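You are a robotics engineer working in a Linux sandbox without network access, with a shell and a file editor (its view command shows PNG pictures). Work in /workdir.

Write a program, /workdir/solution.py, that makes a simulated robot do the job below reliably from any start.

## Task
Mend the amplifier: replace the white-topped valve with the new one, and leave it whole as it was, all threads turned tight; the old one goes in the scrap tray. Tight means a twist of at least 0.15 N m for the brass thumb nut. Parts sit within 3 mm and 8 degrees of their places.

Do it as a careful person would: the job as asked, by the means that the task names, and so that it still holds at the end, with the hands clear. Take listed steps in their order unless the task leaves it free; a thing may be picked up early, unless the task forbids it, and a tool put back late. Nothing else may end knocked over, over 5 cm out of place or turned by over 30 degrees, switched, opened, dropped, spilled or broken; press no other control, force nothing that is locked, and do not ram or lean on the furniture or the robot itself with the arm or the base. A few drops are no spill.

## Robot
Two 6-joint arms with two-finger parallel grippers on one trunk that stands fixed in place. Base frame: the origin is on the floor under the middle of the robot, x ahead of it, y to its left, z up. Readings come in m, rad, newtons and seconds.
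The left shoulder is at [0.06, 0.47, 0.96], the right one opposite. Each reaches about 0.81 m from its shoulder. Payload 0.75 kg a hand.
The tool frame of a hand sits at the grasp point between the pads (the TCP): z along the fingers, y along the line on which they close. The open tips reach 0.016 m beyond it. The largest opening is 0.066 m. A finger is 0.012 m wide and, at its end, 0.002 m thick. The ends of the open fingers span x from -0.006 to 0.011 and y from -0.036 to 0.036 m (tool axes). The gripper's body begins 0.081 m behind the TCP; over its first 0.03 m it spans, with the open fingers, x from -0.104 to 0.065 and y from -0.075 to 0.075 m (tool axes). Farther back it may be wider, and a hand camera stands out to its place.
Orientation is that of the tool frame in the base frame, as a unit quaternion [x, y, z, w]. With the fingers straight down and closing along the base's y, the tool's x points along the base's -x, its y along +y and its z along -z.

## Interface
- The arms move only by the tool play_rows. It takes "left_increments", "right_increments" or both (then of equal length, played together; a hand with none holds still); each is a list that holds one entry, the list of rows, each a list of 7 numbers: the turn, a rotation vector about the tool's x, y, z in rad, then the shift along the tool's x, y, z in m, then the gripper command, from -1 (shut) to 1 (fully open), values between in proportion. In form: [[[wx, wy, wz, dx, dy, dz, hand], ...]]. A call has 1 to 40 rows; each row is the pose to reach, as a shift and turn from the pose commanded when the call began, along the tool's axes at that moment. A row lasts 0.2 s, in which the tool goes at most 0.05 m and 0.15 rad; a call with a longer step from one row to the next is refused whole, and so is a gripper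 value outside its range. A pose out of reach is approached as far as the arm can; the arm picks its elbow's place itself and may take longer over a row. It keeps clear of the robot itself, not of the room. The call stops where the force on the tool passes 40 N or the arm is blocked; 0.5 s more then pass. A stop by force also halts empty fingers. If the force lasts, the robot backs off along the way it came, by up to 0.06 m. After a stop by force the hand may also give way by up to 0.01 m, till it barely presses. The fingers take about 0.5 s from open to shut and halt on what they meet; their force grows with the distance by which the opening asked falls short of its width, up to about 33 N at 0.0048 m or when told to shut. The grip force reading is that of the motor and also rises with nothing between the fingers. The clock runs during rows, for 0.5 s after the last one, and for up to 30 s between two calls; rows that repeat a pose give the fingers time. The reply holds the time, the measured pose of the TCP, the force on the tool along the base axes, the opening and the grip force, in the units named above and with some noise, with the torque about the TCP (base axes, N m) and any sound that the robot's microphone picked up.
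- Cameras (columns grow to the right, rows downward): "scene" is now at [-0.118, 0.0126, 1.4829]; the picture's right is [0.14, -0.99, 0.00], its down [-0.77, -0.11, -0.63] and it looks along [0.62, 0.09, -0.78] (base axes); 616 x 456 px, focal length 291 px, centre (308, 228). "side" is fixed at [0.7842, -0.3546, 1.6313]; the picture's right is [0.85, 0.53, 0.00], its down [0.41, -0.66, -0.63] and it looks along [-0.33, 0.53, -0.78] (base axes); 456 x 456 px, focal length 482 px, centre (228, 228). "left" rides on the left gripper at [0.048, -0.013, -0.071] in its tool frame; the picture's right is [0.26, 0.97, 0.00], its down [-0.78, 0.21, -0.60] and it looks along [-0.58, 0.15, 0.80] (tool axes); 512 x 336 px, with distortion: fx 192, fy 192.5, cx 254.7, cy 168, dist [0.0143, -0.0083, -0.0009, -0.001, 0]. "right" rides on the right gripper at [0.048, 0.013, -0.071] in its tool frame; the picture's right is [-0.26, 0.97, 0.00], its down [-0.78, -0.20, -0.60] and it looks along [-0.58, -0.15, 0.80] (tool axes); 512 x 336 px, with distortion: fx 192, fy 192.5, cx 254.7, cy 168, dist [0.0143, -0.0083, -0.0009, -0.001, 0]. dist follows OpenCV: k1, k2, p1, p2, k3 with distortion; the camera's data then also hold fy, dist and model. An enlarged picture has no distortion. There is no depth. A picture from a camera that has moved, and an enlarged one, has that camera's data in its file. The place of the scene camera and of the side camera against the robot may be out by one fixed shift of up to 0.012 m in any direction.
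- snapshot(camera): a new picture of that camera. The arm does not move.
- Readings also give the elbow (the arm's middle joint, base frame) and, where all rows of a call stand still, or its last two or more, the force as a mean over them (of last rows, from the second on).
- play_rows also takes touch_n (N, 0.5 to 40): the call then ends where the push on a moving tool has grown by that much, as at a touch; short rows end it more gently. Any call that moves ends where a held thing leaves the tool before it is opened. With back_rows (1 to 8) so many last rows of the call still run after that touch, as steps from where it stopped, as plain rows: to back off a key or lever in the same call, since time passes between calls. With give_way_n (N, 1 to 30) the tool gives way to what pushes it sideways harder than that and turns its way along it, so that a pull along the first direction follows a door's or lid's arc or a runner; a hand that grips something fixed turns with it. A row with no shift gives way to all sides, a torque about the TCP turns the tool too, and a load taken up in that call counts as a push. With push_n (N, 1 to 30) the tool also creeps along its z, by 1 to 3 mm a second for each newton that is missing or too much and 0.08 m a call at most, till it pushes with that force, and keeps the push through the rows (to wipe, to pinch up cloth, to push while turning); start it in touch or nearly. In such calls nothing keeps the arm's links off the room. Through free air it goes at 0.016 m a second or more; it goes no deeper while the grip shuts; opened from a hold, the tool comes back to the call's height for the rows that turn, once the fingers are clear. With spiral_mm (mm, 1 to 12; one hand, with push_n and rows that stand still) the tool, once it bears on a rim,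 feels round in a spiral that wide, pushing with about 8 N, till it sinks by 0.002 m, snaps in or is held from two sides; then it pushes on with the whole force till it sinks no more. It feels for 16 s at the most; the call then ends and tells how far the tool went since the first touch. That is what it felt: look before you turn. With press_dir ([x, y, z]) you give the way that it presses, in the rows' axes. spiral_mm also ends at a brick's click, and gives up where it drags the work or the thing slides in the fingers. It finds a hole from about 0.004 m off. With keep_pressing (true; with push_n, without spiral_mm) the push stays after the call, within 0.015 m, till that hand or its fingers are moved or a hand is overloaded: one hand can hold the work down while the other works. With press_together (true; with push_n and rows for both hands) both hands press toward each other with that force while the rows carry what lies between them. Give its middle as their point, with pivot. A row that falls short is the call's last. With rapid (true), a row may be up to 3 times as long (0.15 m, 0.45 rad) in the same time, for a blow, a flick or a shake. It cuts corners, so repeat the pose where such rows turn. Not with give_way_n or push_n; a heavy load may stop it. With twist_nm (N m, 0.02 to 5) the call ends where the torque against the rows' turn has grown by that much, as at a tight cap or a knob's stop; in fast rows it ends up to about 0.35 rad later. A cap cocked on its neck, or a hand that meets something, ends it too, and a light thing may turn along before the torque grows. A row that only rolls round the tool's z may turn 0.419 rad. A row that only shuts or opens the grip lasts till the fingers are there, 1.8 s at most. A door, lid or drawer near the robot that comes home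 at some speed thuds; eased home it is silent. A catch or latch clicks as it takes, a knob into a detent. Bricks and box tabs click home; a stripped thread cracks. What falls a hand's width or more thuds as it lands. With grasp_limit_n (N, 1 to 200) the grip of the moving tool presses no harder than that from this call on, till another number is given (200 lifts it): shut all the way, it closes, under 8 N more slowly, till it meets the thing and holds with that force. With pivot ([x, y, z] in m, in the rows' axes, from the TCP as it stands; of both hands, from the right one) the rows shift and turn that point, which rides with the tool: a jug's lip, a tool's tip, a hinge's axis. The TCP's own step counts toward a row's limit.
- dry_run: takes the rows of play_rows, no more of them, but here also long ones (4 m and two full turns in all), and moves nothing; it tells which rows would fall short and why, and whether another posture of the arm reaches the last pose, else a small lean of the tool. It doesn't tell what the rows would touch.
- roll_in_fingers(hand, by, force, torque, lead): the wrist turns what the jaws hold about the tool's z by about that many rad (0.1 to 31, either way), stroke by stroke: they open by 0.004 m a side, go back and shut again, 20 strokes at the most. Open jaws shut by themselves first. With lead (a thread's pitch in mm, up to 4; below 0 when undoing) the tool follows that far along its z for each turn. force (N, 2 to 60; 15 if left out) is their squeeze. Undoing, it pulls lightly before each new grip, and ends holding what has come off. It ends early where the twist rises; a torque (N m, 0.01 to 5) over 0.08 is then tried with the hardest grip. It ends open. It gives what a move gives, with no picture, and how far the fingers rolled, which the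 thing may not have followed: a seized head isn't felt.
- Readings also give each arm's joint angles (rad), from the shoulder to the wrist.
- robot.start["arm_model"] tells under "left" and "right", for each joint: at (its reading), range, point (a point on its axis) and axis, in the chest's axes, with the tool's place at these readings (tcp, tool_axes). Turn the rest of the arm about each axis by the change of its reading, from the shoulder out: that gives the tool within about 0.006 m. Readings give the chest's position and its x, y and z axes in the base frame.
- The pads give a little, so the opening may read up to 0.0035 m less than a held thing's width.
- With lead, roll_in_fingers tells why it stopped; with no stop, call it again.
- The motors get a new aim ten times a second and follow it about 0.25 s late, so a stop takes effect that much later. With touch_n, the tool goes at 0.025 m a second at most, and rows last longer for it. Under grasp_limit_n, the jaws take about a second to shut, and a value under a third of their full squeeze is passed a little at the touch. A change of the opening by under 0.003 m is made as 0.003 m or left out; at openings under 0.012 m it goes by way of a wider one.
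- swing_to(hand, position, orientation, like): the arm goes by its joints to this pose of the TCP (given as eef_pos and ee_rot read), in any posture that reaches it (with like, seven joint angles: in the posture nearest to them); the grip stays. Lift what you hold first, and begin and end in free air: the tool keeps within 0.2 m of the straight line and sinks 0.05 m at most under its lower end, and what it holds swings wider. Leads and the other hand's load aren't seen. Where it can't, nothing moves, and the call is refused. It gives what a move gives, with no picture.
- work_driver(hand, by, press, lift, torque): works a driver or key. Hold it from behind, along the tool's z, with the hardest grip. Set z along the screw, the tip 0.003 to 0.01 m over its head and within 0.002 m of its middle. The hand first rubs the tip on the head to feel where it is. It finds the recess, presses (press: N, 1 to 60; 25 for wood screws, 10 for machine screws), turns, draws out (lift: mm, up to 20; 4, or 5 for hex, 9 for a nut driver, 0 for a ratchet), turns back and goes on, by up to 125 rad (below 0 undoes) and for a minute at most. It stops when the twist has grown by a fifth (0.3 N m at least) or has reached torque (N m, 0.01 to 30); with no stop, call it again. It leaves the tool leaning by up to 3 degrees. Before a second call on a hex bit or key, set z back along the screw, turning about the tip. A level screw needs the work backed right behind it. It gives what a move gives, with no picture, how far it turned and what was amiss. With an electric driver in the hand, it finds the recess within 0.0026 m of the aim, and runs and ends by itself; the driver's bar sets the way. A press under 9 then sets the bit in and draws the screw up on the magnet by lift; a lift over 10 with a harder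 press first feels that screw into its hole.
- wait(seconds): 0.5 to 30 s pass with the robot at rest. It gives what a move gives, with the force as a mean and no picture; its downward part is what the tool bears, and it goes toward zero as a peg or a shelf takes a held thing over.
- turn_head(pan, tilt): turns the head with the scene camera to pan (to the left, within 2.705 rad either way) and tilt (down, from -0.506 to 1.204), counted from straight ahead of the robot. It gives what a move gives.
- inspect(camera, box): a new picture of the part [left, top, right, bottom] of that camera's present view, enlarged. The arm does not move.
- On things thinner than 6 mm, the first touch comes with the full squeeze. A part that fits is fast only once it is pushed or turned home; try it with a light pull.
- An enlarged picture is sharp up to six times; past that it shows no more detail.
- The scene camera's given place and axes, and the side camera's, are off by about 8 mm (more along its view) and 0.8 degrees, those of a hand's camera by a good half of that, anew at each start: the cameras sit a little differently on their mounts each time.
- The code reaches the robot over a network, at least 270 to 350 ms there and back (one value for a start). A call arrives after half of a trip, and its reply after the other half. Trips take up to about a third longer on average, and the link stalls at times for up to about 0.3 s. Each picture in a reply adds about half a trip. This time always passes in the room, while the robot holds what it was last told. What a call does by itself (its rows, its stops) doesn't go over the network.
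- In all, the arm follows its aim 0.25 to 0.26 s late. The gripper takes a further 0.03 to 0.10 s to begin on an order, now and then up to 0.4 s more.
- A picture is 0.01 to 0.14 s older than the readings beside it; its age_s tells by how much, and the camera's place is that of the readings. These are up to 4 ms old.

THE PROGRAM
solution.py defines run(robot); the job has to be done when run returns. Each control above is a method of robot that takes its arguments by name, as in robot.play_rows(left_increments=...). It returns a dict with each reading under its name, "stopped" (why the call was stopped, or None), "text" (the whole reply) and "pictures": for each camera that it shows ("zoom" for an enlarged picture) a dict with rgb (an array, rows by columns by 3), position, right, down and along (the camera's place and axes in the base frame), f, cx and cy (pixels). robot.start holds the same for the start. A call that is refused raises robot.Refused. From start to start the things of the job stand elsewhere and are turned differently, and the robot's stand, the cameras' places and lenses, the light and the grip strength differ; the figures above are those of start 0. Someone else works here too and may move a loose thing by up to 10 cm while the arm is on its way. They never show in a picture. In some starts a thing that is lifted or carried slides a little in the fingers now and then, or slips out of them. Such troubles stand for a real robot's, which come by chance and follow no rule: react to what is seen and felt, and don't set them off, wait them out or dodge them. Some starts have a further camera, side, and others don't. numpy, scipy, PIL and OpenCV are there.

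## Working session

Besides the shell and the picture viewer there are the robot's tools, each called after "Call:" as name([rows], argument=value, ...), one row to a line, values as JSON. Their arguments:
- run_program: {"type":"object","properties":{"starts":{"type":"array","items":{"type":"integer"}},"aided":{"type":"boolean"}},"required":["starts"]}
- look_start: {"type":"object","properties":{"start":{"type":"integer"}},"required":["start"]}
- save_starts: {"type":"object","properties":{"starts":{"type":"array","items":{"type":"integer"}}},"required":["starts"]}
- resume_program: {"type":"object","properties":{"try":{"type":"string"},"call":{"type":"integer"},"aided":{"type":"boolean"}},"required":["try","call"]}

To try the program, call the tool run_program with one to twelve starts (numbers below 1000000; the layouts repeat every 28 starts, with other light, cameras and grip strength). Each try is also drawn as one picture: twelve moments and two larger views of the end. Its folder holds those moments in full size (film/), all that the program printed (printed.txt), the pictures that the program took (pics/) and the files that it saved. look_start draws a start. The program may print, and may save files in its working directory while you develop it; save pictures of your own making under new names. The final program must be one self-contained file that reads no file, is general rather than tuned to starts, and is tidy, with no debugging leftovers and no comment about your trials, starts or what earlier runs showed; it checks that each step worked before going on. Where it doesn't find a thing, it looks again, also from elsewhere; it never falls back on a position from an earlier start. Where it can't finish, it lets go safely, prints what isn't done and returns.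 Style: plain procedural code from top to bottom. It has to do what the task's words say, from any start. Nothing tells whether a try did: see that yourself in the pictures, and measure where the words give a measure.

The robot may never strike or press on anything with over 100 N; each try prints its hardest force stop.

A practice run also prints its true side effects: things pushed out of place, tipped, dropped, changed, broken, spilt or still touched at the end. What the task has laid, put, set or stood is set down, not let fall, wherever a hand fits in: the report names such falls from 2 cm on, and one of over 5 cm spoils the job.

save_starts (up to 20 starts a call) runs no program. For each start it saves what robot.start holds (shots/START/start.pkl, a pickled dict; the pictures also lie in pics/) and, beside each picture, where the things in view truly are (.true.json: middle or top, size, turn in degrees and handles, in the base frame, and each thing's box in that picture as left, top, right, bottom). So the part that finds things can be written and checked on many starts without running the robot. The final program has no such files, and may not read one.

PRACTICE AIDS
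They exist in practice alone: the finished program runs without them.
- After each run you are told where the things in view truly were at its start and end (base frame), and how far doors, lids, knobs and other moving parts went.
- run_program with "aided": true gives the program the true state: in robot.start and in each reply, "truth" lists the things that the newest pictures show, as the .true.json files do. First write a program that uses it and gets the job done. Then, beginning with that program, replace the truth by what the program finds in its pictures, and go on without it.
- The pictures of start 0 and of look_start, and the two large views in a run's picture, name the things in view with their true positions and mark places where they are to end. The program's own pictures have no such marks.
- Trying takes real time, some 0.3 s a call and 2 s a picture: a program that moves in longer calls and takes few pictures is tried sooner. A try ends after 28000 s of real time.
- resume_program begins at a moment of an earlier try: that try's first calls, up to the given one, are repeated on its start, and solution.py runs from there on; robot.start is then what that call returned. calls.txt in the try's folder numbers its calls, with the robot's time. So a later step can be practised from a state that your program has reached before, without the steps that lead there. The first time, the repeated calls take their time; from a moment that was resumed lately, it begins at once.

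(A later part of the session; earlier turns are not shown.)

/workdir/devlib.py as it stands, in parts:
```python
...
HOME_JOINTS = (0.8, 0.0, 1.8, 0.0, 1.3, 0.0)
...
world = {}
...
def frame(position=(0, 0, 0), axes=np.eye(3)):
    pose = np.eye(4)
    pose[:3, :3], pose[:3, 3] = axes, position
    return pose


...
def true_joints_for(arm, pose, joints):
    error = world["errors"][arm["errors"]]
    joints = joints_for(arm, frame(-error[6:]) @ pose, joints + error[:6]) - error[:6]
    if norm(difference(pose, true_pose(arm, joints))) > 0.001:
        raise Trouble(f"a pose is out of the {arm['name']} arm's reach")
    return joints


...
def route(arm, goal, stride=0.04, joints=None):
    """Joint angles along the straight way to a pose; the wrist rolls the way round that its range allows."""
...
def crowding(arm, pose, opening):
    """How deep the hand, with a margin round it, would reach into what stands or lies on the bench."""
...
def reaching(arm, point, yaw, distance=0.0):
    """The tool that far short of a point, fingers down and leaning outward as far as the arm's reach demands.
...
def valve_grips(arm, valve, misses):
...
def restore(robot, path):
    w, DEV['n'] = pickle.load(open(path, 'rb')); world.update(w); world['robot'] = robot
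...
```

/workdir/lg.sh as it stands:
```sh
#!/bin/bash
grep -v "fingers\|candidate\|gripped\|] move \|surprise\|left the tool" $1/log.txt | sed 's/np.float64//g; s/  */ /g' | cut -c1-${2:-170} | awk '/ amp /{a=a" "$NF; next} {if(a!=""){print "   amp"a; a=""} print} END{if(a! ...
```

View /workdir/v/a.png

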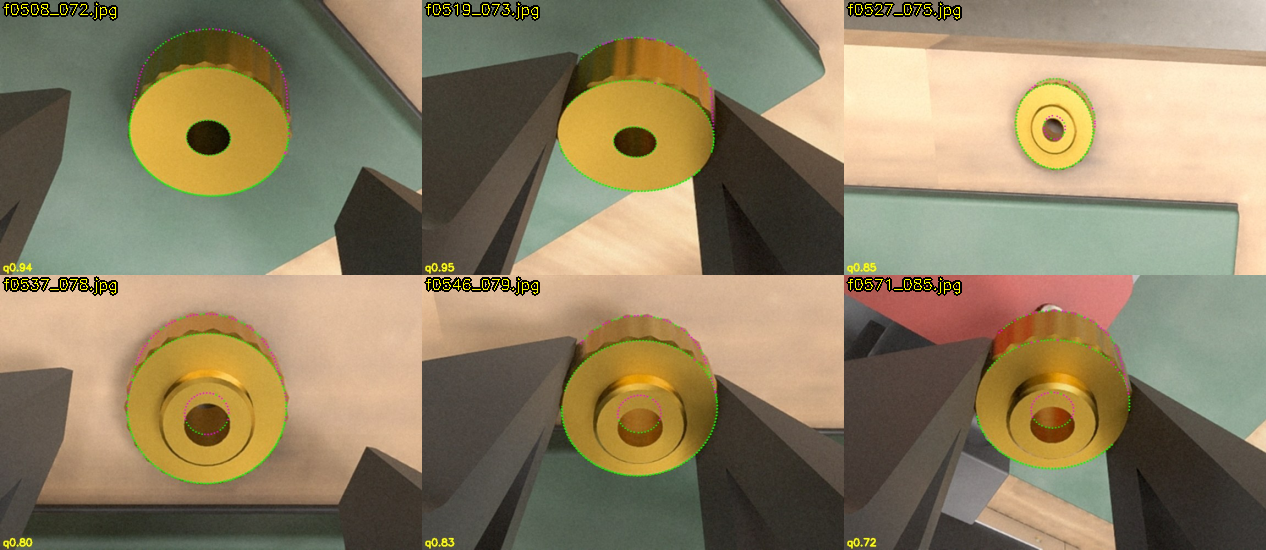

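```bash
cd /workdir
./lg.sh runs/037_start22 160 | grep -v "CHECKPOINT\|^   amp" | sed -n '/STEP scrap/,$p' | sed 's/([-0-9.]*,[-0-9.]*)//g' | tail -n 22; grep CHECKP runs/037_start22/log.txt | tail -n 2; python3 build.py lib; cat > t27.py <<'EOF'
from devlib import *
import devlib
devlib.log=lambda *a: print(*a)
restore(None,'runs/037_start22/cp_scrap_the_old_valve.pkl')
arm,v=world['right'],world['new valve']
v['pose']=frame((.415,-.075,.794)); v['lost']=False
opts=valve_grips(arm,v,0); print(len(opts))
ranked=sorted([(c+200*crowding(arm,p,.046),c,p) for c,p in opts],key=lambda o:o[0])
home = true_joints_for(arm, reaching(arm, arm["shoulder"] * (1, 0.4, 1) + (0.25, 0, 0), 0), np.array(HOME_JOINTS))
for t,c,p in ranked[:60:4]:
    try: r=np.round(route(arm,p,.1,home)[-1],2)
    except Trouble as e: r=e
    print(round(t,2),round(c,2),np.round(p[:3,3],3),np.round(p[:3,2],2),np.round(p[:3,0],2),r)
EOF
python3 t27.py
```

```text
[223 t440] STEP fit the new valve
[224 t445] chose 0.0 lean 1.0 crowding 0.0
[228 t449] checked new valve 0.44 [ 0.463 -0.041 0.742]
[229 t449] checked new valve 0.42 [ 0.371 -0.175 0.804]
[230 t449] checked new valve 0.38 [ 0.352 -0.14 0.839]
[231 t449] checked new valve 0.96 [ 0.412 -0.077 0.847]
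[231 t449] whiteness 0.33
[231 t449] chose 0.0 lean 2.0 crowding 0.0
[233 t468] sight new valve 0.9 [ 1.1 -0.2 0.2 0.1 -0. -0.6]
[233 t468] chose 1.69 lean 52.0 crowding 0.0
[237 t476] sight new valve 0.87 [ 1.1 -1.2 -5.5 -1.1 0.1 1.5]
[242 t482] sight new valve 0.81 [ 0.1 -0. 0.1 0. 0.2 -0.8]
[249 t495] lags (no touch) -0.1 0.2 0.5 0.6 0.5
[250 t497] took new valve 0.0301
[252 t498] hold new valve 0.76 [-0.9 -0.8 0.2 0.7 0.4 0.6] at [30.4 0. 27.9] [-0.795 0.007 -0.606]
[252 t498] TROUBLE fit_new_valve the right arm finds no way to get there
[252 t498] STEP fit the new valve
[252 t498] TROUBLE fit_new_valve the right arm finds no way to get there
[252 t498] STEP fit the new valve
[252 t498] TROUBLE fit_new_valve the right arm finds no way to get there
[252 t498] TROUBLE empty_hand the right arm finds no way to get there
[265 t518] lags 0.9 1.8 1.1 0.1 0.8 0.4 0.2 -0.1 0.6 0.4 2.4(
[252 t498] CHECKPOINT newright
[252 t498] CHECKPOINT newright
156
1.67 1.65 [ 0.413 -0.075  0.836] [ 0.78 -0.14 -0.61] [-0.6   0.11 -0.79] [ 1.11  0.69  1.59 -1.1   0.99  2.02]
1.8 1.79 [ 0.415 -0.076  0.836] [ 0.24  0.66 -0.71] [-0.24 -0.66 -0.71] [ 0.68  0.5   1.88  1.52  0.37 -1.87]
2.44 1.65 [ 0.416 -0.077  0.836] [-0.51  0.61 -0.61] [ 0.39 -0.47 -0.79] [ 0.51  0.89  1.19  0.99  1.39 -2.12]
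2.45 2.45 [ 0.413 -0.075  0.85 ] [ 0.78 -0.14 -0.61] [-0.6   0.11 -0.79] [ 1.11  0.66  1.59 -1.08  1.    1.99]
2.53 1.79 [ 0.414 -0.076  0.836] [ 0.45  0.54 -0.71] [-0.45 -0.54 -0.71] [ 0.8   0.46  1.95 -0.54 -0.06  0.52]
2.59 2.59 [ 0.414 -0.075  0.85 ] [ 0.7  -0.12 -0.71] [-0.7   0.12 -0.71] [ 1.08  0.63  1.56 -0.91  0.95  1.83]
2.59 2.59 [ 0.415 -0.076  0.85 ] [ 0.24  0.66 -0.71] [-0.24 -0.66 -0.71] [ 0.68  0.46  1.88  1.43  0.37 -1.77]
2.85 2.85 [ 0.416 -0.077  0.866] [-0.27  0.75 -0.61] [ 0.21 -0.57 -0.79] [ 0.51  0.66  1.52  1.15  1.09 -2.04]
2.85 2.85 [ 0.413 -0.075  0.866] [ 0.78  0.14 -0.61] [-0.6  -0.11 -0.79] [ 1.06  0.5   1.82 -1.34  0.68  1.97]
2.99 2.99 [ 0.415 -0.076  0.866] [-0.    0.71 -0.71] [ 0.   -0.71 -0.71] [ 0.59  0.51  1.72  1.15  0.72 -1.79]
2.99 2.99 [ 0.414 -0.075  0.866] [ 0.7  -0.12 -0.71] [-0.7   0.12 -0.71] [ 1.08  0.6   1.55 -0.89  0.97  1.79]
2.99 2.99 [ 0.415 -0.076  0.866] [ 0.24  0.66 -0.71] [-0.24 -0.66 -0.71] [ 0.68  0.43  1.87  1.32  0.38 -1.66]
3.65 1.79 [ 0.414 -0.076  0.836] [ 0.61  0.35 -0.71] [-0.61 -0.35 -0.71] [ 0.93  0.48  1.91 -1.47  0.29  1.8 ]
4.0 1.65 [ 0.414 -0.077  0.836] [ 0.27  0.75 -0.61] [-0.21 -0.57 -0.79] [ 0.66  0.51  1.95  1.99  0.46 -2.35]
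4.6 2.19 [ 0.415 -0.076  0.82 ] [-0.24  0.66 -0.71] [ 0.24 -0.66 -0.71] [ 0.55  0.72  1.5   1.05  0.99 -2.  ]
```

```bash
cd /workdir; wc src/*.py; cat src/a_base.py
```

```text
  252  1410 10676 src/a_base.py
  193  1378 10956 src/b_vision.py
  437  2610 21900 src/c_motion.py
  212  1141 10470 src/d_things.py
  245  1194 10109 src/e_nuts.py
  242  1314 10782 src/f_valves.py
   96   334  3223 src/g_run.py
 1677  9381 78116 total
"""Replaces the white-topped valve of the amplifier.

The left hand works on the amplifier; the right hand serves the scrap tray and fetches the new valve.
Things are located by fitting outlines of simple shape models to the hand cameras' pictures. Every look
at the amplifier also refines an estimate of the arms' joint errors, so all poses below are true ones.
Poses are 4x4 matrices, lengths are in metres.
"""
import cv2
import numpy as np
from scipy.spatial import ConvexHull
from scipy.spatial.transform import Rotation

inv, norm = np.linalg.inv, np.linalg.norm
UP = np.array([0.0, 0.0, 1.0])
DOWN = np.diag([-1.0, 1.0, -1.0])
JOINTS = [0, 1, 3, 4, 5, 6]
HOME_JOINTS = (0.8, 0.0, 1.8, 0.0, 1.3, 0.0)
STIFFNESS = np.array([100, 220, 220, 30, 40, 10])
USUAL_SAG = np.array([0, -0.006, -0.002, -0.003, 0, 0])
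ROLL_LIMIT = 2.85
WRIST_REACH = 0.57
TRAVEL_HEIGHT = 1.0
FINGER_TIP = 0.016
ROLLING_LEAN = np.radians(5.5)
SHORT_STROKE = np.radians(48)
TOP_GRIP_LEAN = np.radians(10)
CONVINCING = 0.66
EDGE_ERROR = 2.0
WHITE = 0.55
ATTEMPTS = 3
SEEKING = 0.001 * np.array([(0, 0), (0, 0), (0, 1), (0, -1), (1, 0), (-1, 0), (1, 1), (-1, -1), (1, -1), (-1, 1)])

# Heights over the bench top, and places along the bar, in the amplifier's frame (x back, y along the bar).
BENCH_HEIGHT = 0.78
BOARD_TOP = 0.012
CHASSIS_TOP = 0.062
VALVE_SEAT = 0.055
SOCKET_TOP = 0.0663
BAR_TOP = 0.152
STUD_Y = 0.085
SOCKET_Y = 0.032

BAR_THICKNESS = 0.008
NUT_HEIGHT = 0.014
VALVE_LENGTH = 0.094
VALVE_RADIUS = 0.015
TRAY_DEPTH = 0.026
THREAD = 0.006
PITCH = 0.001
TIGHTENING_TORQUE = 0.3
LIGHT_GRIP, FIRM_GRIP, FULL_GRIP = 8, 20, 200

# Colour changes from the outside to the inside of an outline.
RED, YELLOW, BLUE, GREEN = (1, -1, 0), (1, 1, -2), (0, -1, 1), (-1, 1, 0)
ANY, DULL, BRIGHT, DARK = (0, 0, 0), (0, -1, 0), (1, 1, 1), (-1, -1, -1)

world = {}


class Trouble(Exception):
    """A step that could not be done."""


# ---------------------------------------------------------------- geometry

def rotation(vector):
    return Rotation.from_rotvec(vector).as_matrix()


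def rotation_vector(matrix):
    return Rotation.from_matrix(matrix).as_rotvec()


def frame(position=(0, 0, 0), axes=np.eye(3)):
    pose = np.eye(4)
    pose[:3, :3], pose[:3, 3] = axes, position
    return pose


def spin(angle):
    return frame(axes=rotation(UP * angle))


def apply(pose, points):
    return np.asarray(points, float) @ pose[:3, :3].T + pose[:3, 3]


def raised(pose, height):
    return frame(UP * height) @ pose


def turned_about(pose, vector, centre):
    axes = rotation(vector)
    return frame(centre - axes @ centre, axes) @ pose


def difference(goal, pose):
    """The shift and the turn that take pose to goal."""
    return np.r_[goal[:3, 3] - pose[:3, 3], rotation_vector(goal[:3, :3] @ pose[:3, :3].T)]


def between(start, goal, share):
    step = difference(goal, start) * share
    return frame(start[:3, 3] + step[:3], rotation(step[3:]) @ start[:3, :3])


def unit(vector):
    return np.asarray(vector, float) / max(norm(vector), 1e-12)


def tilt_between(a, b):
    """The smallest turn that takes direction a to direction b."""
    return unit(np.cross(a, b)) * np.arctan2(norm(np.cross(a, b)), np.dot(a, b))


def backed(pose, distance):
    """A tool pose, drawn back along its fingers."""
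    return pose @ frame((0, 0, -distance))


def squared(pose, across):
    """The pose of a round thing, spun about its own z until its y is as near as can be to across."""
    return pose @ spin(heading(across @ pose[:3, :3]) - np.pi / 2)


def heading(direction):
    return np.arctan2(direction[1], direction[0])


def wrap(angle):
    return (angle + np.pi) % (2 * np.pi) - np.pi


def on_amplifier(x=0.0, y=0.0, z=0.0):
    return world["amplifier"] @ frame((x, y, z))


# ---------------------------------------------------------------- shape models

def part(points, cue=ANY, solid=True, weight=1.0, above=-np.inf):
    """A convex piece of a model. Solid pieces hide others; weight 0 leaves its own outline unused."""
    points = np.array(points, float)
    return {"points": points, "cue": unit(cue), "weight": weight, "above": above,
            "faces": np.unique(ConvexHull(points).equations.round(6), axis=0) if solid else None}


def lathe(profile, x=0.0, y=0.0):
    angles = np.arange(40) * 2 * np.pi / 40
    return np.vstack([np.c_[x + r * np.cos(angles), y + r * np.sin(angles), np.full(40, z)] for r, z in profile])


def slab(xs, ys, zs, radius=0.0):
    (x0, x1), (y0, y1) = sorted(xs), sorted(ys)
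    corners = [(x1 - radius, y1 - radius), (x0 + radius, y1 - radius),
               (x0 + radius, y0 + radius), (x1 - radius, y0 + radius)]
    arc = np.linspace(0, np.pi / 2, 6 if radius else 1)
    return np.array([(x + radius * np.cos(a + k * np.pi / 2), y + radius * np.sin(a + k * np.pi / 2), z)
                     for z in zs for k, (x, y) in enumerate(corners) for a in arc])


def placed(pose, model):
    """The model's pieces, carried into the frame in which pose is given."""
    return [dict(p, points=apply(pose, p["points"]), faces=None if p["faces"] is None else p["faces"] @ inv(pose))
            for p in model]


def screens(model):
    return [dict(p, weight=0) for p in model if p["faces"] is not None]


def marks(model, cues):
    """The model with other colour changes to look for; None leaves a piece's outline out."""
    return [dict(p, cue=unit(cue or ANY), weight=float(cue is not None)) for p, cue in zip(model, cues)]


def finger_tips(opening):
    sections = [((-0.0013, 0.0086), (0.0, 0.0018), FINGER_TIP), ((-0.0154, 0.0166), (0.0038, 0.0194), -0.024)]
    return [part([(x, side * (opening / 2 + y), z) for xs, ys, z in sections for x in xs for y in ys],
                 DARK, above=-0.023) for side in (-1, 1)]


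def whole_fingers(opening):
    sections = [((-0.0015, 0.009), (0.0, 0.002), FINGER_TIP), ((-0.028, 0.03), (0.005, 0.05), -0.055)]
    return [part([(x, side * (opening / 2 + y), z) for xs, ys, z in sections for x in xs for y in ys], weight=0)
            for side in (-1, 1)]


def hand_points(opening):
    """Points over the fingers' outsides, their rail, the block and camera beside it and the wrist, in the tool's frame."""
    fingers = [(0.0035 + x * (0.005 + 0.28 * back), side * (opening / 2 + 0.002 + 0.44 * back), FINGER_TIP - back)
               for back in np.arange(0, 0.09, 0.01) for x in (-1, 0, 1) for side in (-1, 1)]
    rail = np.mgrid[-0.032:0.032:5j, -0.075:0.075:11j, -0.072:-0.11:2j].reshape(3, -1).T
    block = np.mgrid[-0.104:-0.04:5j, -0.025:0.025:4j, -0.081:-0.12:2j].reshape(3, -1).T
    return np.vstack([fingers, rail, block, lathe([(0.018, -0.06)], 0.048)[::4], lathe([(0.06, -0.16), (0.06, -0.2)])[::3]])


# The origins of nut, bar and tray lie in the middle of their tops, a valve's at the end of its spigot.
NUT = [part(lathe([(0.01205, 0)]), solid=False, weight=2),
       part(lathe([(0.00336, 0)]), solid=False, weight=2),
       part(lathe([(0.0121, 0), (0.0121, -0.0101)]), YELLOW, weight=0.2)]
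BAR = [part(slab((-0.019, 0.019), (-0.098, 0.098), (-BAR_THICKNESS, 0), 0.006), RED),
       *(part(lathe([(0.0133, 0)], 0, y), GREEN, solid=False) for y in (-SOCKET_Y, SOCKET_Y))]
VALVE_ENDS = [part(lathe([(0.0156, 0.0134), (0.0156, 0.0281)]), weight=2),
              part(lathe([(0.01425, 0.0703), (0.01425, 0.0825), (0.0135, 0.086), (0.0125, 0.0885), (0.0099, 0.091),
                          (0.005, 0.0931), (0.001, 0.0938)])),
              part(lathe([(0.002, 0.0012), (0.0036, 0.003), (0.0036, 0.0134)]), weight=0.3)]
OLD_VALVE = VALVE_ENDS + [part(lathe([(0.0141, 0.0281), (0.0141, 0.0703)]), weight=0.2)]
NEW_VALVE = VALVE_ENDS + [*(part(lathe([(0.01226, z - 0.0005), (0.01226, z + 0.0005)]), BRIGHT) for z in (0.0341, 0.0659)),
                          part(lathe([(0.0078, 0.0341), (0.0078, 0.0659)]), weight=0.3)]
TRAY = [part(slab((-0.065, 0.065), (-0.0375, 0.0375), [0], 0.008), solid=False),
        part(slab((-0.0624, 0.0624), (-0.0349, 0.0349), [0], 0.006), solid=False, weight=0.5),
        part(slab((-0.065, 0.065), (-0.0375, 0.0375), (-0.03, 0), 0.008), YELLOW, solid=False)]
DECK = [part(slab((-0.035, 0.115), (-0.1252, 0.1252), [CHASSIS_TOP]), solid=False),
        *(part(lathe([(0.017, CHASSIS_TOP), (0.0181, SOCKET_TOP)], 0, y), BRIGHT) for y in (-SOCKET_Y, SOCKET_Y))]
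HOLES = [part(lathe([(0.0044, SOCKET_TOP)]), DARK, solid=False),
         *(part(lathe([(0.0016, SOCKET_TOP)], x, y), DARK, solid=False) for x, y, _ in lathe([(0.0089, 0)])[::5])]
BACK_ROW = [part(lathe([(0.0138, 0.1097)], 0.0848), BRIGHT, solid=False, weight=0.5),
            part(lathe([(0.0138, 0.109), (0.0138, CHASSIS_TOP)], 0.0848), weight=0),
            *(part(slab((0.065, 0.095), ys, [0.1214]), solid=False, weight=0.5) for ys in ((-0.1, -0.04), (0.04, 0.11))),
            *(part(slab((0.055, 0.105), ys, (CHASSIS_TOP, 0.12)), weight=0) for ys in ((-0.1, -0.04), (0.04, 0.11)))]
POSTS = [part(lathe(profile, 0, y), solid=len(profile) > 1, weight=weight) for y in (-STUD_Y, STUD_Y)
         for profile, weight in (([(0.005, CHASSIS_TOP), (0.005, BAR_TOP - BAR_THICKNESS)], 1),
                                 ([(0.003, BAR_TOP - BAR_THICKNESS), (0.003, 0.1575), (0.002, 0.1588)], 1),
                                 ([(0.0019, 0.159)], 1))]

# Boxes that the hands keep out of, as lowest and highest corners in the amplifier's frame.
KEEP_OUT = [((-1, -1, -1), (1, 1, -0.003)),                     # the bench
            ((-0.08, -0.28, -1), (0.14, 0.26, BOARD_TOP - 0.003)),
            ((0.063, -0.237, -1), (0.107, -0.193, 0.026)),      # the board's valve stand
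            ((-0.05, -0.1, -1), (0.0, 0.1, 0.045)),             # the knobs
            ((-0.035, -0.125, -1), (0.115, 0.125, CHASSIS_TOP - 0.003)),
            ((0.055, -0.11, -1), (0.105, 0.11, 0.122)),         # the transformers
            ((-0.019, -0.098, -1), (0.019, 0.098, 0.16)),       # the valves, posts and bar
            ((0.15, -0.17, -1), (1, 1, 0.1)),                   # whatever stands behind the board
            ((-0.06, 0.285, -1), (1, 1, 0.27))]                 # or to its left


def amplifier_model():
    """The amplifier with the parts that are on it now."""
    model = DECK + BACK_ROW + POSTS
    for side in (-1, 1):
        if side in world["valves"]:
            model += placed(frame((0, side * SOCKET_Y, VALVE_SEAT)), marks(OLD_VALVE, [ANY, ANY, None, None]))
        else:
            model += placed(frame((0, side * SOCKET_Y, 0)), HOLES)
    if world["bar on"]:
        model += placed(frame((0, 0, BAR_TOP)), BAR)
    for side in world["nuts"]:
        model += placed(frame((0, side * STUD_Y, BAR_TOP + NUT_HEIGHT)), NUT)
    return model
```

```bash
cd /workdir; cat src/c_motion.py
```

```text
# ---------------------------------------------------------------- the arms

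def kinematics(arm, joints):
    """The tool pose that the robot reads at these joint angles, and its Jacobian."""
    pose, axes, points = world["chest"], [], []
    for angle, (at, axis, point) in zip(joints, arm["joints"]):
        axes.append(pose[:3, :3] @ axis)
        points.append(apply(pose, point))
        pose = pose @ turned_about(np.eye(4), axis * (angle - at), point)
    pose = pose @ arm["tool"]
    return pose, np.c_[np.cross(axes, pose[:3, 3] - np.array(points)), axes].T


def joints_for(arm, pose, joints):
    """The joint angles, near the given ones, that come nearest to a pose."""
    for _ in range(80):
        reached, jacobian = kinematics(arm, joints)
        error = difference(pose, reached)
        if norm(error) < 1e-5:
            break
        step = np.linalg.solve(jacobian.T @ jacobian + (1e-6 + 0.05 * norm(error[:3])) * np.eye(6), jacobian.T @ error)
        joints = joints + step * min(1, 0.3 / np.abs(step).max())
    return joints


def reading(arm, name):
    return world["reply"][f"{arm['name']}_{name}"]


def read_pose(arm):
    return frame(reading(arm, "eef_pos"), Rotation.from_quat(reading(arm, "ee_rot")).as_matrix())


def read_joints(arm):
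    return joints_for(arm, read_pose(arm), np.array(reading(arm, "joint angles"))[JOINTS])


def true_pose(arm, joints=None):
    error = world["errors"][arm["errors"]]
    return frame(error[6:]) @ kinematics(arm, (read_joints(arm) if joints is None else joints) + error[:6])[0]


def true_joints_for(arm, pose, joints):
    error = world["errors"][arm["errors"]]
    joints = joints_for(arm, frame(-error[6:]) @ pose, joints + error[:6]) - error[:6]
    if norm(difference(pose, true_pose(arm, joints))) > 0.001:
        raise Trouble(f"a pose is out of the {arm['name']} arm's reach")
    return joints


def picture_pose(picture):
    axes = np.array([picture["right"], picture["down"], picture["along"]]).T
    return frame(picture["position"], Rotation.from_matrix(axes).as_matrix())


def set_up(robot):
    """Reads the arms' build. The errors are the amplifier's place and turn, then 6 joints and a shift an arm."""
    start = robot.start
    world.update({"robot": robot, "reply": start, "errors": np.zeros(22), "doubt": np.zeros((22, 22)),
                  "chest": frame(start["chest position"]), "valves": {-1, 1}, "nuts": {-1, 1}, "bar on": True,
                  "amplifier": None, "heard": ""})
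    for name, errors in (("left", slice(4, 13)), ("right", slice(13, 22))):
        model = start["arm_model"][name]
        arm = world[name] = {
            "name": name, "errors": errors, "grip": 1.0, "thing": None, "held": None,
            "joints": [(model["at"][j], unit(model["axis"][j]), np.array(model["point"][j])) for j in JOINTS],
            "ranges": np.array(model["range"])[JOINTS], "shoulder": apply(world["chest"], model["point"][1]),
            "tool": frame(model["tcp"], Rotation.from_matrix(np.array(model["tool_axes"]).T).as_matrix()),
            "sag": USUAL_SAG, "new here": True}
        arm["roll sense"] = np.sign(arm["joints"][5][1] @ arm["tool"][:3, 2])
        arm["given mount"] = arm["mount"] = inv(read_pose(arm)) @ picture_pose(start["pictures"][name])
        arm["aim"], jacobian = kinematics(arm, read_joints(arm))
        at_tip = np.c_[jacobian[:3], np.eye(3)] / 0.005
        spread = np.array([0.025, 0.01, 0.01, 0.05, 0.035, 0.04, 0.004, 0.004, 0.003])
        world["doubt"][errors, errors] = inv(np.diag(spread ** -2) + at_tip.T @ at_tip)


def play(arm, aims, **options):
    """Plays commanded poses as rows; returns why the call was cut short, or None."""
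    rows, last = [], np.zeros(3)
    for aim in aims:
        step = inv(arm["aim"]) @ aim
        turn = rotation_vector(step[:3, :3])
        last = min((turn + unit(turn) * 2 * np.pi * k for k in (-1, 0, 1)), key=lambda v: norm(v - last))
        rows.append([float(value) for value in (*last, *step[:3, 3], arm["grip"])])
    reply = world["reply"] = world["robot"].play_rows(**{arm["name"] + "_increments": [rows]}, **options)
    stop = reply["stopped"] or ("out of reach" if "out of reach" in reply["text"] else None)
    arm["aim"] = read_pose(arm) if stop else aims[-1]
    world["heard"] += str(reply.get("heard", ""))
    said(arm, stop)  #DEV
    thing = arm["thing"]
    if thing and reading(arm, "width") < thing["width"] - 0.008:
        lose(arm)
        raise Trouble(f"the {thing['name']} slipped out of the fingers")
    return stop


def lose(arm):
    arm["thing"].update(pose=true_pose(arm) @ arm["held"], lost=True)
    arm["thing"] = None


def stretch_of(arm):
    """How far out from the shoulder the hand is."""
    return norm((apply(read_pose(arm), (0, 0, -0.1)) - arm["shoulder"])[:2])


def slack(arm):
    """How far each joint's command has to lead it, beyond its sag, before friction lets it move."""
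    return np.array([0.0025, 0.017 + (stretch_of(arm) - 0.39) * 0.035, 0.007, 0.002, 0.003, 0.003])


def follow(arm, path, free=True):
    """Leads the joints along a path. In free air, what is left over at its end tells how the joints sag."""
    lead, band, aims = joints_for(arm, arm["aim"], path[0]) - path[0], slack(arm), [arm["aim"]]
    travel = np.abs(path[-1] - path[0])
    least = np.where(travel > 0.0015, np.minimum(0.0015, 0.3 * travel / len(path)), 0.0015)
    for before, after in zip(path, path[1:]):
        way = np.sign(after - before) * (np.abs(after - before) > least)
        lead = np.where(way != 0, arm["sag"] + way * band, np.clip(lead, arm["sag"] - band / 2, arm["sag"] + band / 2))
        last, aim = aims[-1], kinematics(arm, after + lead)[0]
        step = difference(aim, last)
        count = int(max(norm(step[:3]) / 0.048, norm(step[3:]) / 0.145)) + 1
        aims += [between(last, aim, (k + 1) / count) for k in range(count)]
    aims = aims[1:] + aims[-1:]
    for first in range(0, len(aims), 40):
        stop = play(arm, aims[first:first + 40])
        if stop:
            return stop
    if free:
        joints = read_joints(arm)
        lead = joints_for(arm, arm["aim"], joints) - joints
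        moved = (joints - path[0]) * way > 0.003
        sag = np.where(moved, arm["sag"] + 0.7 * (lead - way * band - arm["sag"]),
                       np.clip(arm["sag"], lead - band, lead + band))
        arm["sag"] = np.clip(sag, USUAL_SAG - 0.018, USUAL_SAG + 0.018)
    return None


def route(arm, goal, stride=0.04, joints=None):
    """Joint angles along the straight way to a pose; the wrist rolls the way round that its range allows."""
    path = [read_joints(arm) if joints is None else joints]
    start = true_pose(arm, path[0])
    tilt = tilt_between(start[:3, 2], goal[:3, 2])
    unrolled = frame(goal[:3, 3], rotation(tilt) @ start[:3, :3])
    count = int(max(norm(goal[:3, 3] - start[:3, 3]) / stride, norm(tilt) / 0.12)) + 1
    for k in range(count):
        path.append(true_joints_for(arm, between(start, unrolled, (k + 1) / count), path[-1]))
    path = np.array(path)
    roll_left = rotation_vector(unrolled[:3, :3].T @ goal[:3, :3])[2]
    path[:, 5] = np.linspace(path[0, 5], wrap(path[-1, 5] + arm["roll sense"] * roll_left), len(path))
    if ((path[1:] < arm["ranges"][:, 0] + 0.03) | (path[1:] > arm["ranges"][:, 1] - 0.03)).any():
        raise Trouble(f"a pose is beyond the {arm['name']} arm's joints")
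    return path


def move(arm, goal, stride=0.04, within=None, height_within=0.0015):
    """Goes to a pose through free air; with within, it is corrected until it is that near sideways."""
    for _ in range(3):
        stop = follow(arm, route(arm, goal, min(stride, 0.02) if arm["thing"] else stride))
        if not stop:
            break
    else:
        raise Trouble(f"the {arm['name']} arm was stopped: {stop}")
    for _ in range(6 if within else 0):
        error = difference(goal, true_pose(arm))
        if norm(error[:2]) < within and abs(error[2]) < height_within and norm(error[3:]) < 0.02:
            break
        joints, care = read_joints(arm), np.diag([1, 1, 1, 0.05, 0.05, 0.05])
        system = np.vstack([care @ kinematics(arm, joints)[1], np.diag([0.01, 0.03, 0.08, 0.03, 0.01, 0.003])])
        follow(arm, [joints, joints + np.linalg.lstsq(system, np.r_[care @ error, np.zeros(6)], rcond=None)[0]])
    if within: log('move', _, np.round(difference(goal, true_pose(arm)) * 1e3, 1))  #DEV


def nudge(arm, shift, stride=0.004):
    """Shifts a hand that may be touching something, and returns how far it got along that way."""
    start = true_pose(arm)
    follow(arm, route(arm, frame(shift) @ start, stride), free=False)
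    return difference(true_pose(arm), start)[:3] @ unit(shift)


def within_reach(arm, pose):
    """The pose, drawn toward the shoulder as far as the arm's reach demands."""
    wrist = apply(pose, (0, 0, -0.2)) - arm["shoulder"]
    excess = max(norm(wrist[:2]) - np.sqrt(WRIST_REACH ** 2 - wrist[2] ** 2), 0)
    return frame(-excess * unit(wrist * (1, 1, 0))) @ pose


def travel(arm, goal):
    """Goes up, across and down to a pose."""
    start, height = true_pose(arm), TRAVEL_HEIGHT
    if arm["thing"]:
        height += max(arm["held"][2, 3] - 0.04, 0)
    if norm((goal - start)[:2, 3]) > 0.03 or norm(difference(goal, start)[3:]) > 0.3:
        for pose in (start, goal):
            if pose[2, 3] < height - 0.01:
                move(arm, within_reach(arm, raised(pose, height - pose[2, 3])))
    move(arm, goal)


def stand_by(arm):
    """Takes a hand up and to its own side, out of the other's way."""
    pose = reaching(arm, arm["shoulder"] * (1, 0.65, 1) + (0.24, 0, 0.14), 0)
    if norm(difference(pose, true_pose(arm))) > 0.06:
        travel(arm, pose)


def crowding(arm, pose, opening):
    """How deep the hand, with a margin round it, would reach into what stands or lies on the bench."""
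    points, boxes = apply(pose, hand_points(opening)), [(world["amplifier"], box) for box in KEEP_OUT]
    for thing in (world["tray"], world["bar"], *world["nut"].values()):
        if not thing["lost"] and thing is not arm["thing"] and norm((middle_of(thing) - pose[:3, 3])[:2]) > 0.025:
            corners = np.vstack([piece["points"] for piece in thing["model"]])
            boxes.append((thing["pose"], (corners.min(axis=0), corners.max(axis=0))))
    margin = np.clip(0.002 + 0.15 * (apply(pose, (0, 0, FINGER_TIP)) - points) @ pose[:3, 2], 0, 0.014)
    depths = []
    for place, (low, high) in boxes:
        local = apply(inv(place), points)
        depths.append((np.minimum(local - low, high - local).min(axis=1) + margin).max().clip(0))
    return sum(depths)


def choose(arm, options, opening):
    """The best of some (cost, tool pose) options that the arm reaches, counting stretch and crowding against them."""
    ranked = []
    for cost, pose in options:
        stretch = norm(apply(pose, (0, 0, -0.2)) - arm["shoulder"]) - WRIST_REACH
        if stretch < 0.015:
            ranked.append((cost + 30 * max(stretch, 0) + 200 * crowding(arm, pose, opening), pose))
    home = true_joints_for(arm, reaching(arm, arm["shoulder"] * (1, 0.4, 1) + (0.25, 0, 0), 0), np.array(HOME_JOINTS))
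    for cost, pose in sorted(ranked, key=lambda option: option[0])[:40]:
        try:
            if abs(route(arm, pose, 0.1, home)[-1, 5]) < 2.93:
                log('chose', np.round(cost, 2), 'lean', np.round(np.degrees(np.arccos(-pose[2, 2]))), 'crowding', np.round(crowding(arm, pose, opening), 4))  #DEV
                return pose
        except Trouble:
            continue
    raise Trouble(f"the {arm['name']} arm finds no way to get there")


def advance(arm, goal, way=-UP):
    """Creeps toward a pose along the line through it, until something holds the hand back; returns whether that happened."""
    distance, give = difference(goal, true_pose(arm))[:3] @ way, 0.011 * stretch_of(arm)
    joints, trim, least = read_joints(arm), np.zeros(3), 0.002
    for left in np.linspace(distance, 0, max(int(distance / 0.0025), 0) + 2)[1:]:
        station = frame(-left * way) @ goal
        before, joints = joints, true_joints_for(arm, frame(trim) @ station, joints)
        stop = follow(arm, [before, joints], free=False)
        error = difference(station, true_pose(arm))[:3]
        lag = error @ way
        trim, least = np.clip(trim + 0.5 * (error - lag * way), -0.004, 0.004), min(least, lag)
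        DEV.setdefault('lags', []).append('%.1f(%.1f,%.1f)' % (lag * 1e3, *((error - lag * way)[:2] * 1e3)))  #DEV
        if stop or lag > least + give:
            log('   lags', *DEV.pop('lags'), reading(arm, 'force'))  #DEV
            return True
    log('   lags (no touch)', *DEV.pop('lags'))  #DEV
    return False


def holding(arm, point, yaw):
    """The tool pose that has the held thing upright at a point, with the hand at that yaw."""
    tool = inv(arm["held"])
    return frame(point) @ spin(yaw + np.pi / 2 - heading(tool[:3, 1])) @ tool


def relaxed_aim(arm):
    return kinematics(arm, read_joints(arm) + arm["sag"])[0]


def press(arm, force):
    """Presses straight down for a moment, by leading each joint as far as its stiffness needs for that force."""
    joints = read_joints(arm)
    lead = -force * kinematics(arm, joints)[1][2] / STIFFNESS
    play(arm, [kinematics(arm, joints + arm["sag"] + share * lead)[0] for share in (0.3, 0.65, 1, 1)])
    log('pressed', force, reading(arm, 'force'), world['heard'])  #DEV
    play(arm, [between(arm["aim"], relaxed_aim(arm), share) for share in (0.35, 0.7, 1)])


def open_hand(arm, opening):
    arm["grip"], arm["thing"] = float(np.clip(opening / 0.033 - 1, -1, 1)), None
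    play(arm, [relaxed_aim(arm)] * 3)


def shut_hand(arm, force):
    """Shuts the fingers and returns how far apart they stay."""
    arm["grip"] = -1.0
    play(arm, [relaxed_aim(arm)] * 5, grasp_limit_n=force)
    return reading(arm, "width")


def roll(arm, angle, step=0.4, **options):
    """Rolls the wrist about the tool's z, which is clockwise seen from above."""
    count = int(abs(angle) / step) + 1
    return play(arm, [arm["aim"] @ spin(angle * min(k + 1, count) / count) for k in range(count + 1)], **options)


def roll_to(arm, joint_angle, **options):
    return roll(arm, arm["roll sense"] * (joint_angle - joints_for(arm, arm["aim"], read_joints(arm))[5]), **options)


def outward(arm, point):
    return unit((point - arm["shoulder"]) * (1, 1, 0))


def reaching(arm, point, yaw, distance=0.0):
    """The tool that far short of a point, fingers down and leaning outward as far as the arm's reach demands.

    At yaw 0 the camera is on the robot's side.
    """
    point = np.asarray(point, float)
    for lean in np.radians(np.arange(61)):
        axes = rotation(np.cross(outward(arm, point), UP) * lean) @ rotation(UP * yaw) @ DOWN
        if norm(point - (0.2 + distance) * axes[:, 2] - arm["shoulder"]) <= WRIST_REACH:
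            break
    return backed(frame(point, axes), distance)


# ---------------------------------------------------------------- looking with the hands

def photograph(arm, target=None, width=300, subject=None):
    """A picture from a hand's camera: the whole view, or a part of that width around a point.

    The fingers hide what is behind them, and so does a held thing unless it is the subject.
    """
    box = [0, 0, 512, 336]
    if target is not None:
        whole = {"pose": true_pose(arm) @ arm["mount"], "f": 192.0, "centre": np.array([256, 168])}
        half = np.array([width, width * 336 / 512]) / 2
        middle = np.clip(project(whole, np.asarray(target, float)), half, (512, 336) - half)
        box = [int(value) for value in (*(middle - half), *(middle + half))]
    picture = world["robot"].inspect(camera=arm["name"], box=box)
    truth(picture)  #DEV
    picture = picture["pictures"]["zoom"]
    joints = joints_for(arm, picture_pose(picture) @ inv(arm["given mount"]), read_joints(arm))
    tool, in_the_way = true_pose(arm, joints), whole_fingers(reading(arm, "width"))
    if arm["thing"] and arm["thing"] is not subject:
        in_the_way += screens(placed(arm["held"], arm["thing"]["model"]))
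    return {"image": picture["rgb"].astype(np.float32), "pose": tool @ arm["mount"], "f": picture["f"],
            "centre": np.array([picture["cx"], picture["cy"]]), "joints": joints, "tool": tool,
            "screens": placed(tool, in_the_way)}


def look_at(arm, point, distance, turn=0.0):
    """Points the hand just short of a point, which its camera then sees between the fingers."""
    yaw, aside = heading(outward(arm, point)) + turn, frame((0.22 * distance, 0, 0))
    options = [(abs(extra), reaching(arm, point, yaw + extra, distance) @ aside) for extra in np.arange(-1.5, 1.6, 0.5)]
    travel(arm, choose(arm, options, 0.066))


def calibrate_camera(arm):
    """Finds how the camera sits on the hand from its view of the open fingers, against changing backgrounds."""
    brightest, model = 0, finger_tips(reading(arm, "width"))
    for turn in (0, -0.7, -0.7, -0.7, 2.8, 0.7):
        if turn:
            roll(arm, turn)
        camera = photograph(arm, apply(true_pose(arm), (0, 0.003, 0)), 280)
        brightest = np.maximum(brightest, camera["image"])
        camera.update(image=brightest, pose=arm["given mount"], screens=[])
        guesses = [slide(camera, frame(camera["pose"][:3, 2] * depth), model, 0.01)
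                   for depth in np.arange(-0.018, 0.0181, 0.003)]
        pose, quality = fit(camera, max(guesses, key=lambda g: g[1])[0], model, (0.005, 0.006))
        log('fingers', arm['name'], quality, pose[:3, 3] * 1e3, np.degrees(rotation_vector(pose[:3, :3])))  #DEV
        if quality > 0.95 or (turn == 0.7 and quality > 0.7):
            arm["mount"] = inv(pose) @ arm["given mount"]
            return
    raise Trouble(f"the {arm['name']} camera does not show its fingers clearly")


def correct_errors(arm, camera, seen):
    """One Kalman step on the amplifier's place and the arm's errors, from where the arm saw the amplifier."""
    tool, amplifier, errors, doubt = camera["tool"], world["amplifier"], world["errors"], world["doubt"]
    effect = np.zeros((6, 22))
    effect[:3, :3] = -np.eye(3)
    effect[:, 3] = -np.r_[np.cross(UP, tool[:3, 3] - amplifier[:3, 3]), UP]
    effect[:, arm["errors"]] = np.c_[kinematics(arm, camera["joints"])[1], np.eye(6)[:, :3]]
    doubt[arm["errors"], arm["errors"]] += np.diag([0.002] * 6 + [0.0006] * 3) ** 2
    noise = np.diag([0.0002] * 3 + [0.003] * 3) ** 2 + uncertainty(camera, seen, amplifier_model(), tool[:3, 3])
    gain = doubt @ effect.T @ inv(effect @ doubt @ effect.T + noise)
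    surprise = difference(amplifier @ inv(seen) @ tool, tool)
    log('surprise', np.round(surprise[:3] * 1e3, 1), np.round(np.degrees(surprise[3:]), 2), 'sd', np.round(np.sqrt(np.diag(noise))[:3] * 1e3, 2))  #DEV
    step = gain @ surprise
    errors += step
    doubt -= gain @ effect @ doubt
    world["amplifier"] = frame(step[:3]) @ amplifier @ spin(step[3])
    camera_shift = true_pose(arm, camera["joints"]) @ inv(tool)
    camera.update(tool=camera_shift @ tool, pose=camera_shift @ camera["pose"],
                  screens=placed(camera_shift, camera["screens"]))


def sight_amplifier(arm, camera, reach):
    """Corrects the arm's errors from a picture of the amplifier; returns whether that showed it well enough."""
    model, middle = amplifier_model(), apply(inv(world["amplifier"]), camera["tool"][:3, 3])
    keep(camera, 'amp', state=(set(world['valves']), set(world['nuts']), world['bar on']))  #DEV
    guesses = (world["amplifier"], slide(camera, world["amplifier"], model, reach)[0])
    fits = [fit(camera, guess, model, (reach / 10, reach / 2), middle) for guess in guesses]
    pose, quality = max(fits, key=lambda f: f[1])
    show([camera], pose, model, quality)  #DEV
    log('amp', np.round(quality, 2))  #DEV
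    if quality > 0.72:
        correct_errors(arm, camera, pose)
    return quality > 0.72


def spot_amplifier(camera, point):
    """Searches a picture for the red bar and the chassis around a point; returns the amplifier's pose or None."""
    postures, fits = [spin(angle) for angle in np.radians(np.arange(-60, 61, 4))], [(None, 0.72)]
    for model, height in ((BAR, BAR_TOP), (placed(frame(-CHASSIS_TOP * UP), DECK), CHASSIS_TOP)):
        for guess in candidates(camera, model, postures, np.r_[point[:2], BENCH_HEIGHT + height], 0.6, 2, 0.002):
            thing = {"model": amplifier_model(), "middle": (0, 0, height), "slants": [0], "turns": [0]}
            fits.append(settle(camera, thing, raised(guess, -height), (0.02, 0.08)))
            log('spot amp', np.round(fits[-1][1], 2))  #DEV
            if fits[-1][1] > 0.85:
                return fits[-1][0]
    return max(fits, key=lambda f: f[1])[0]


def find_amplifier(arm):
    """Looks for the amplifier from one place after another, beginning where it was last seen."""
    points = [(x, y, BENCH_HEIGHT + 0.1) for x, y in ((0.42, 0.12), (0.5, 0.16), (0.34, 0.05), (0.45, 0.28), (0.42, -0.04))]
    if world["amplifier"] is not None:
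        points.insert(0, on_amplifier(0.02, 0, 0.1)[:3, 3])
    for point in points:
        yaw = heading(outward(arm, point)) / 2
        travel(arm, within_reach(arm, reaching(arm, point, yaw, 0.24) @ frame((0.04, 0, 0))))
        camera = photograph(arm)
        keep(camera, 'findamp')  #DEV
        pose = spot_amplifier(camera, point)
        if pose is None:
            continue
        if world["amplifier"] is None or not arm["new here"]:
            world["amplifier"] = turned_about(pose, tilt_between(pose[:3, 2], UP), camera["tool"][:3, 3])
            world["doubt"][:4], world["doubt"][:, :4] = 0, 0
            world["doubt"][:4, :4] = np.diag([0.03, 0.03, 0.03, 0.2]) ** 2
        correct_errors(arm, camera, pose)
        arm["new here"] = False
        return
    raise Trouble("the amplifier was not found")
```

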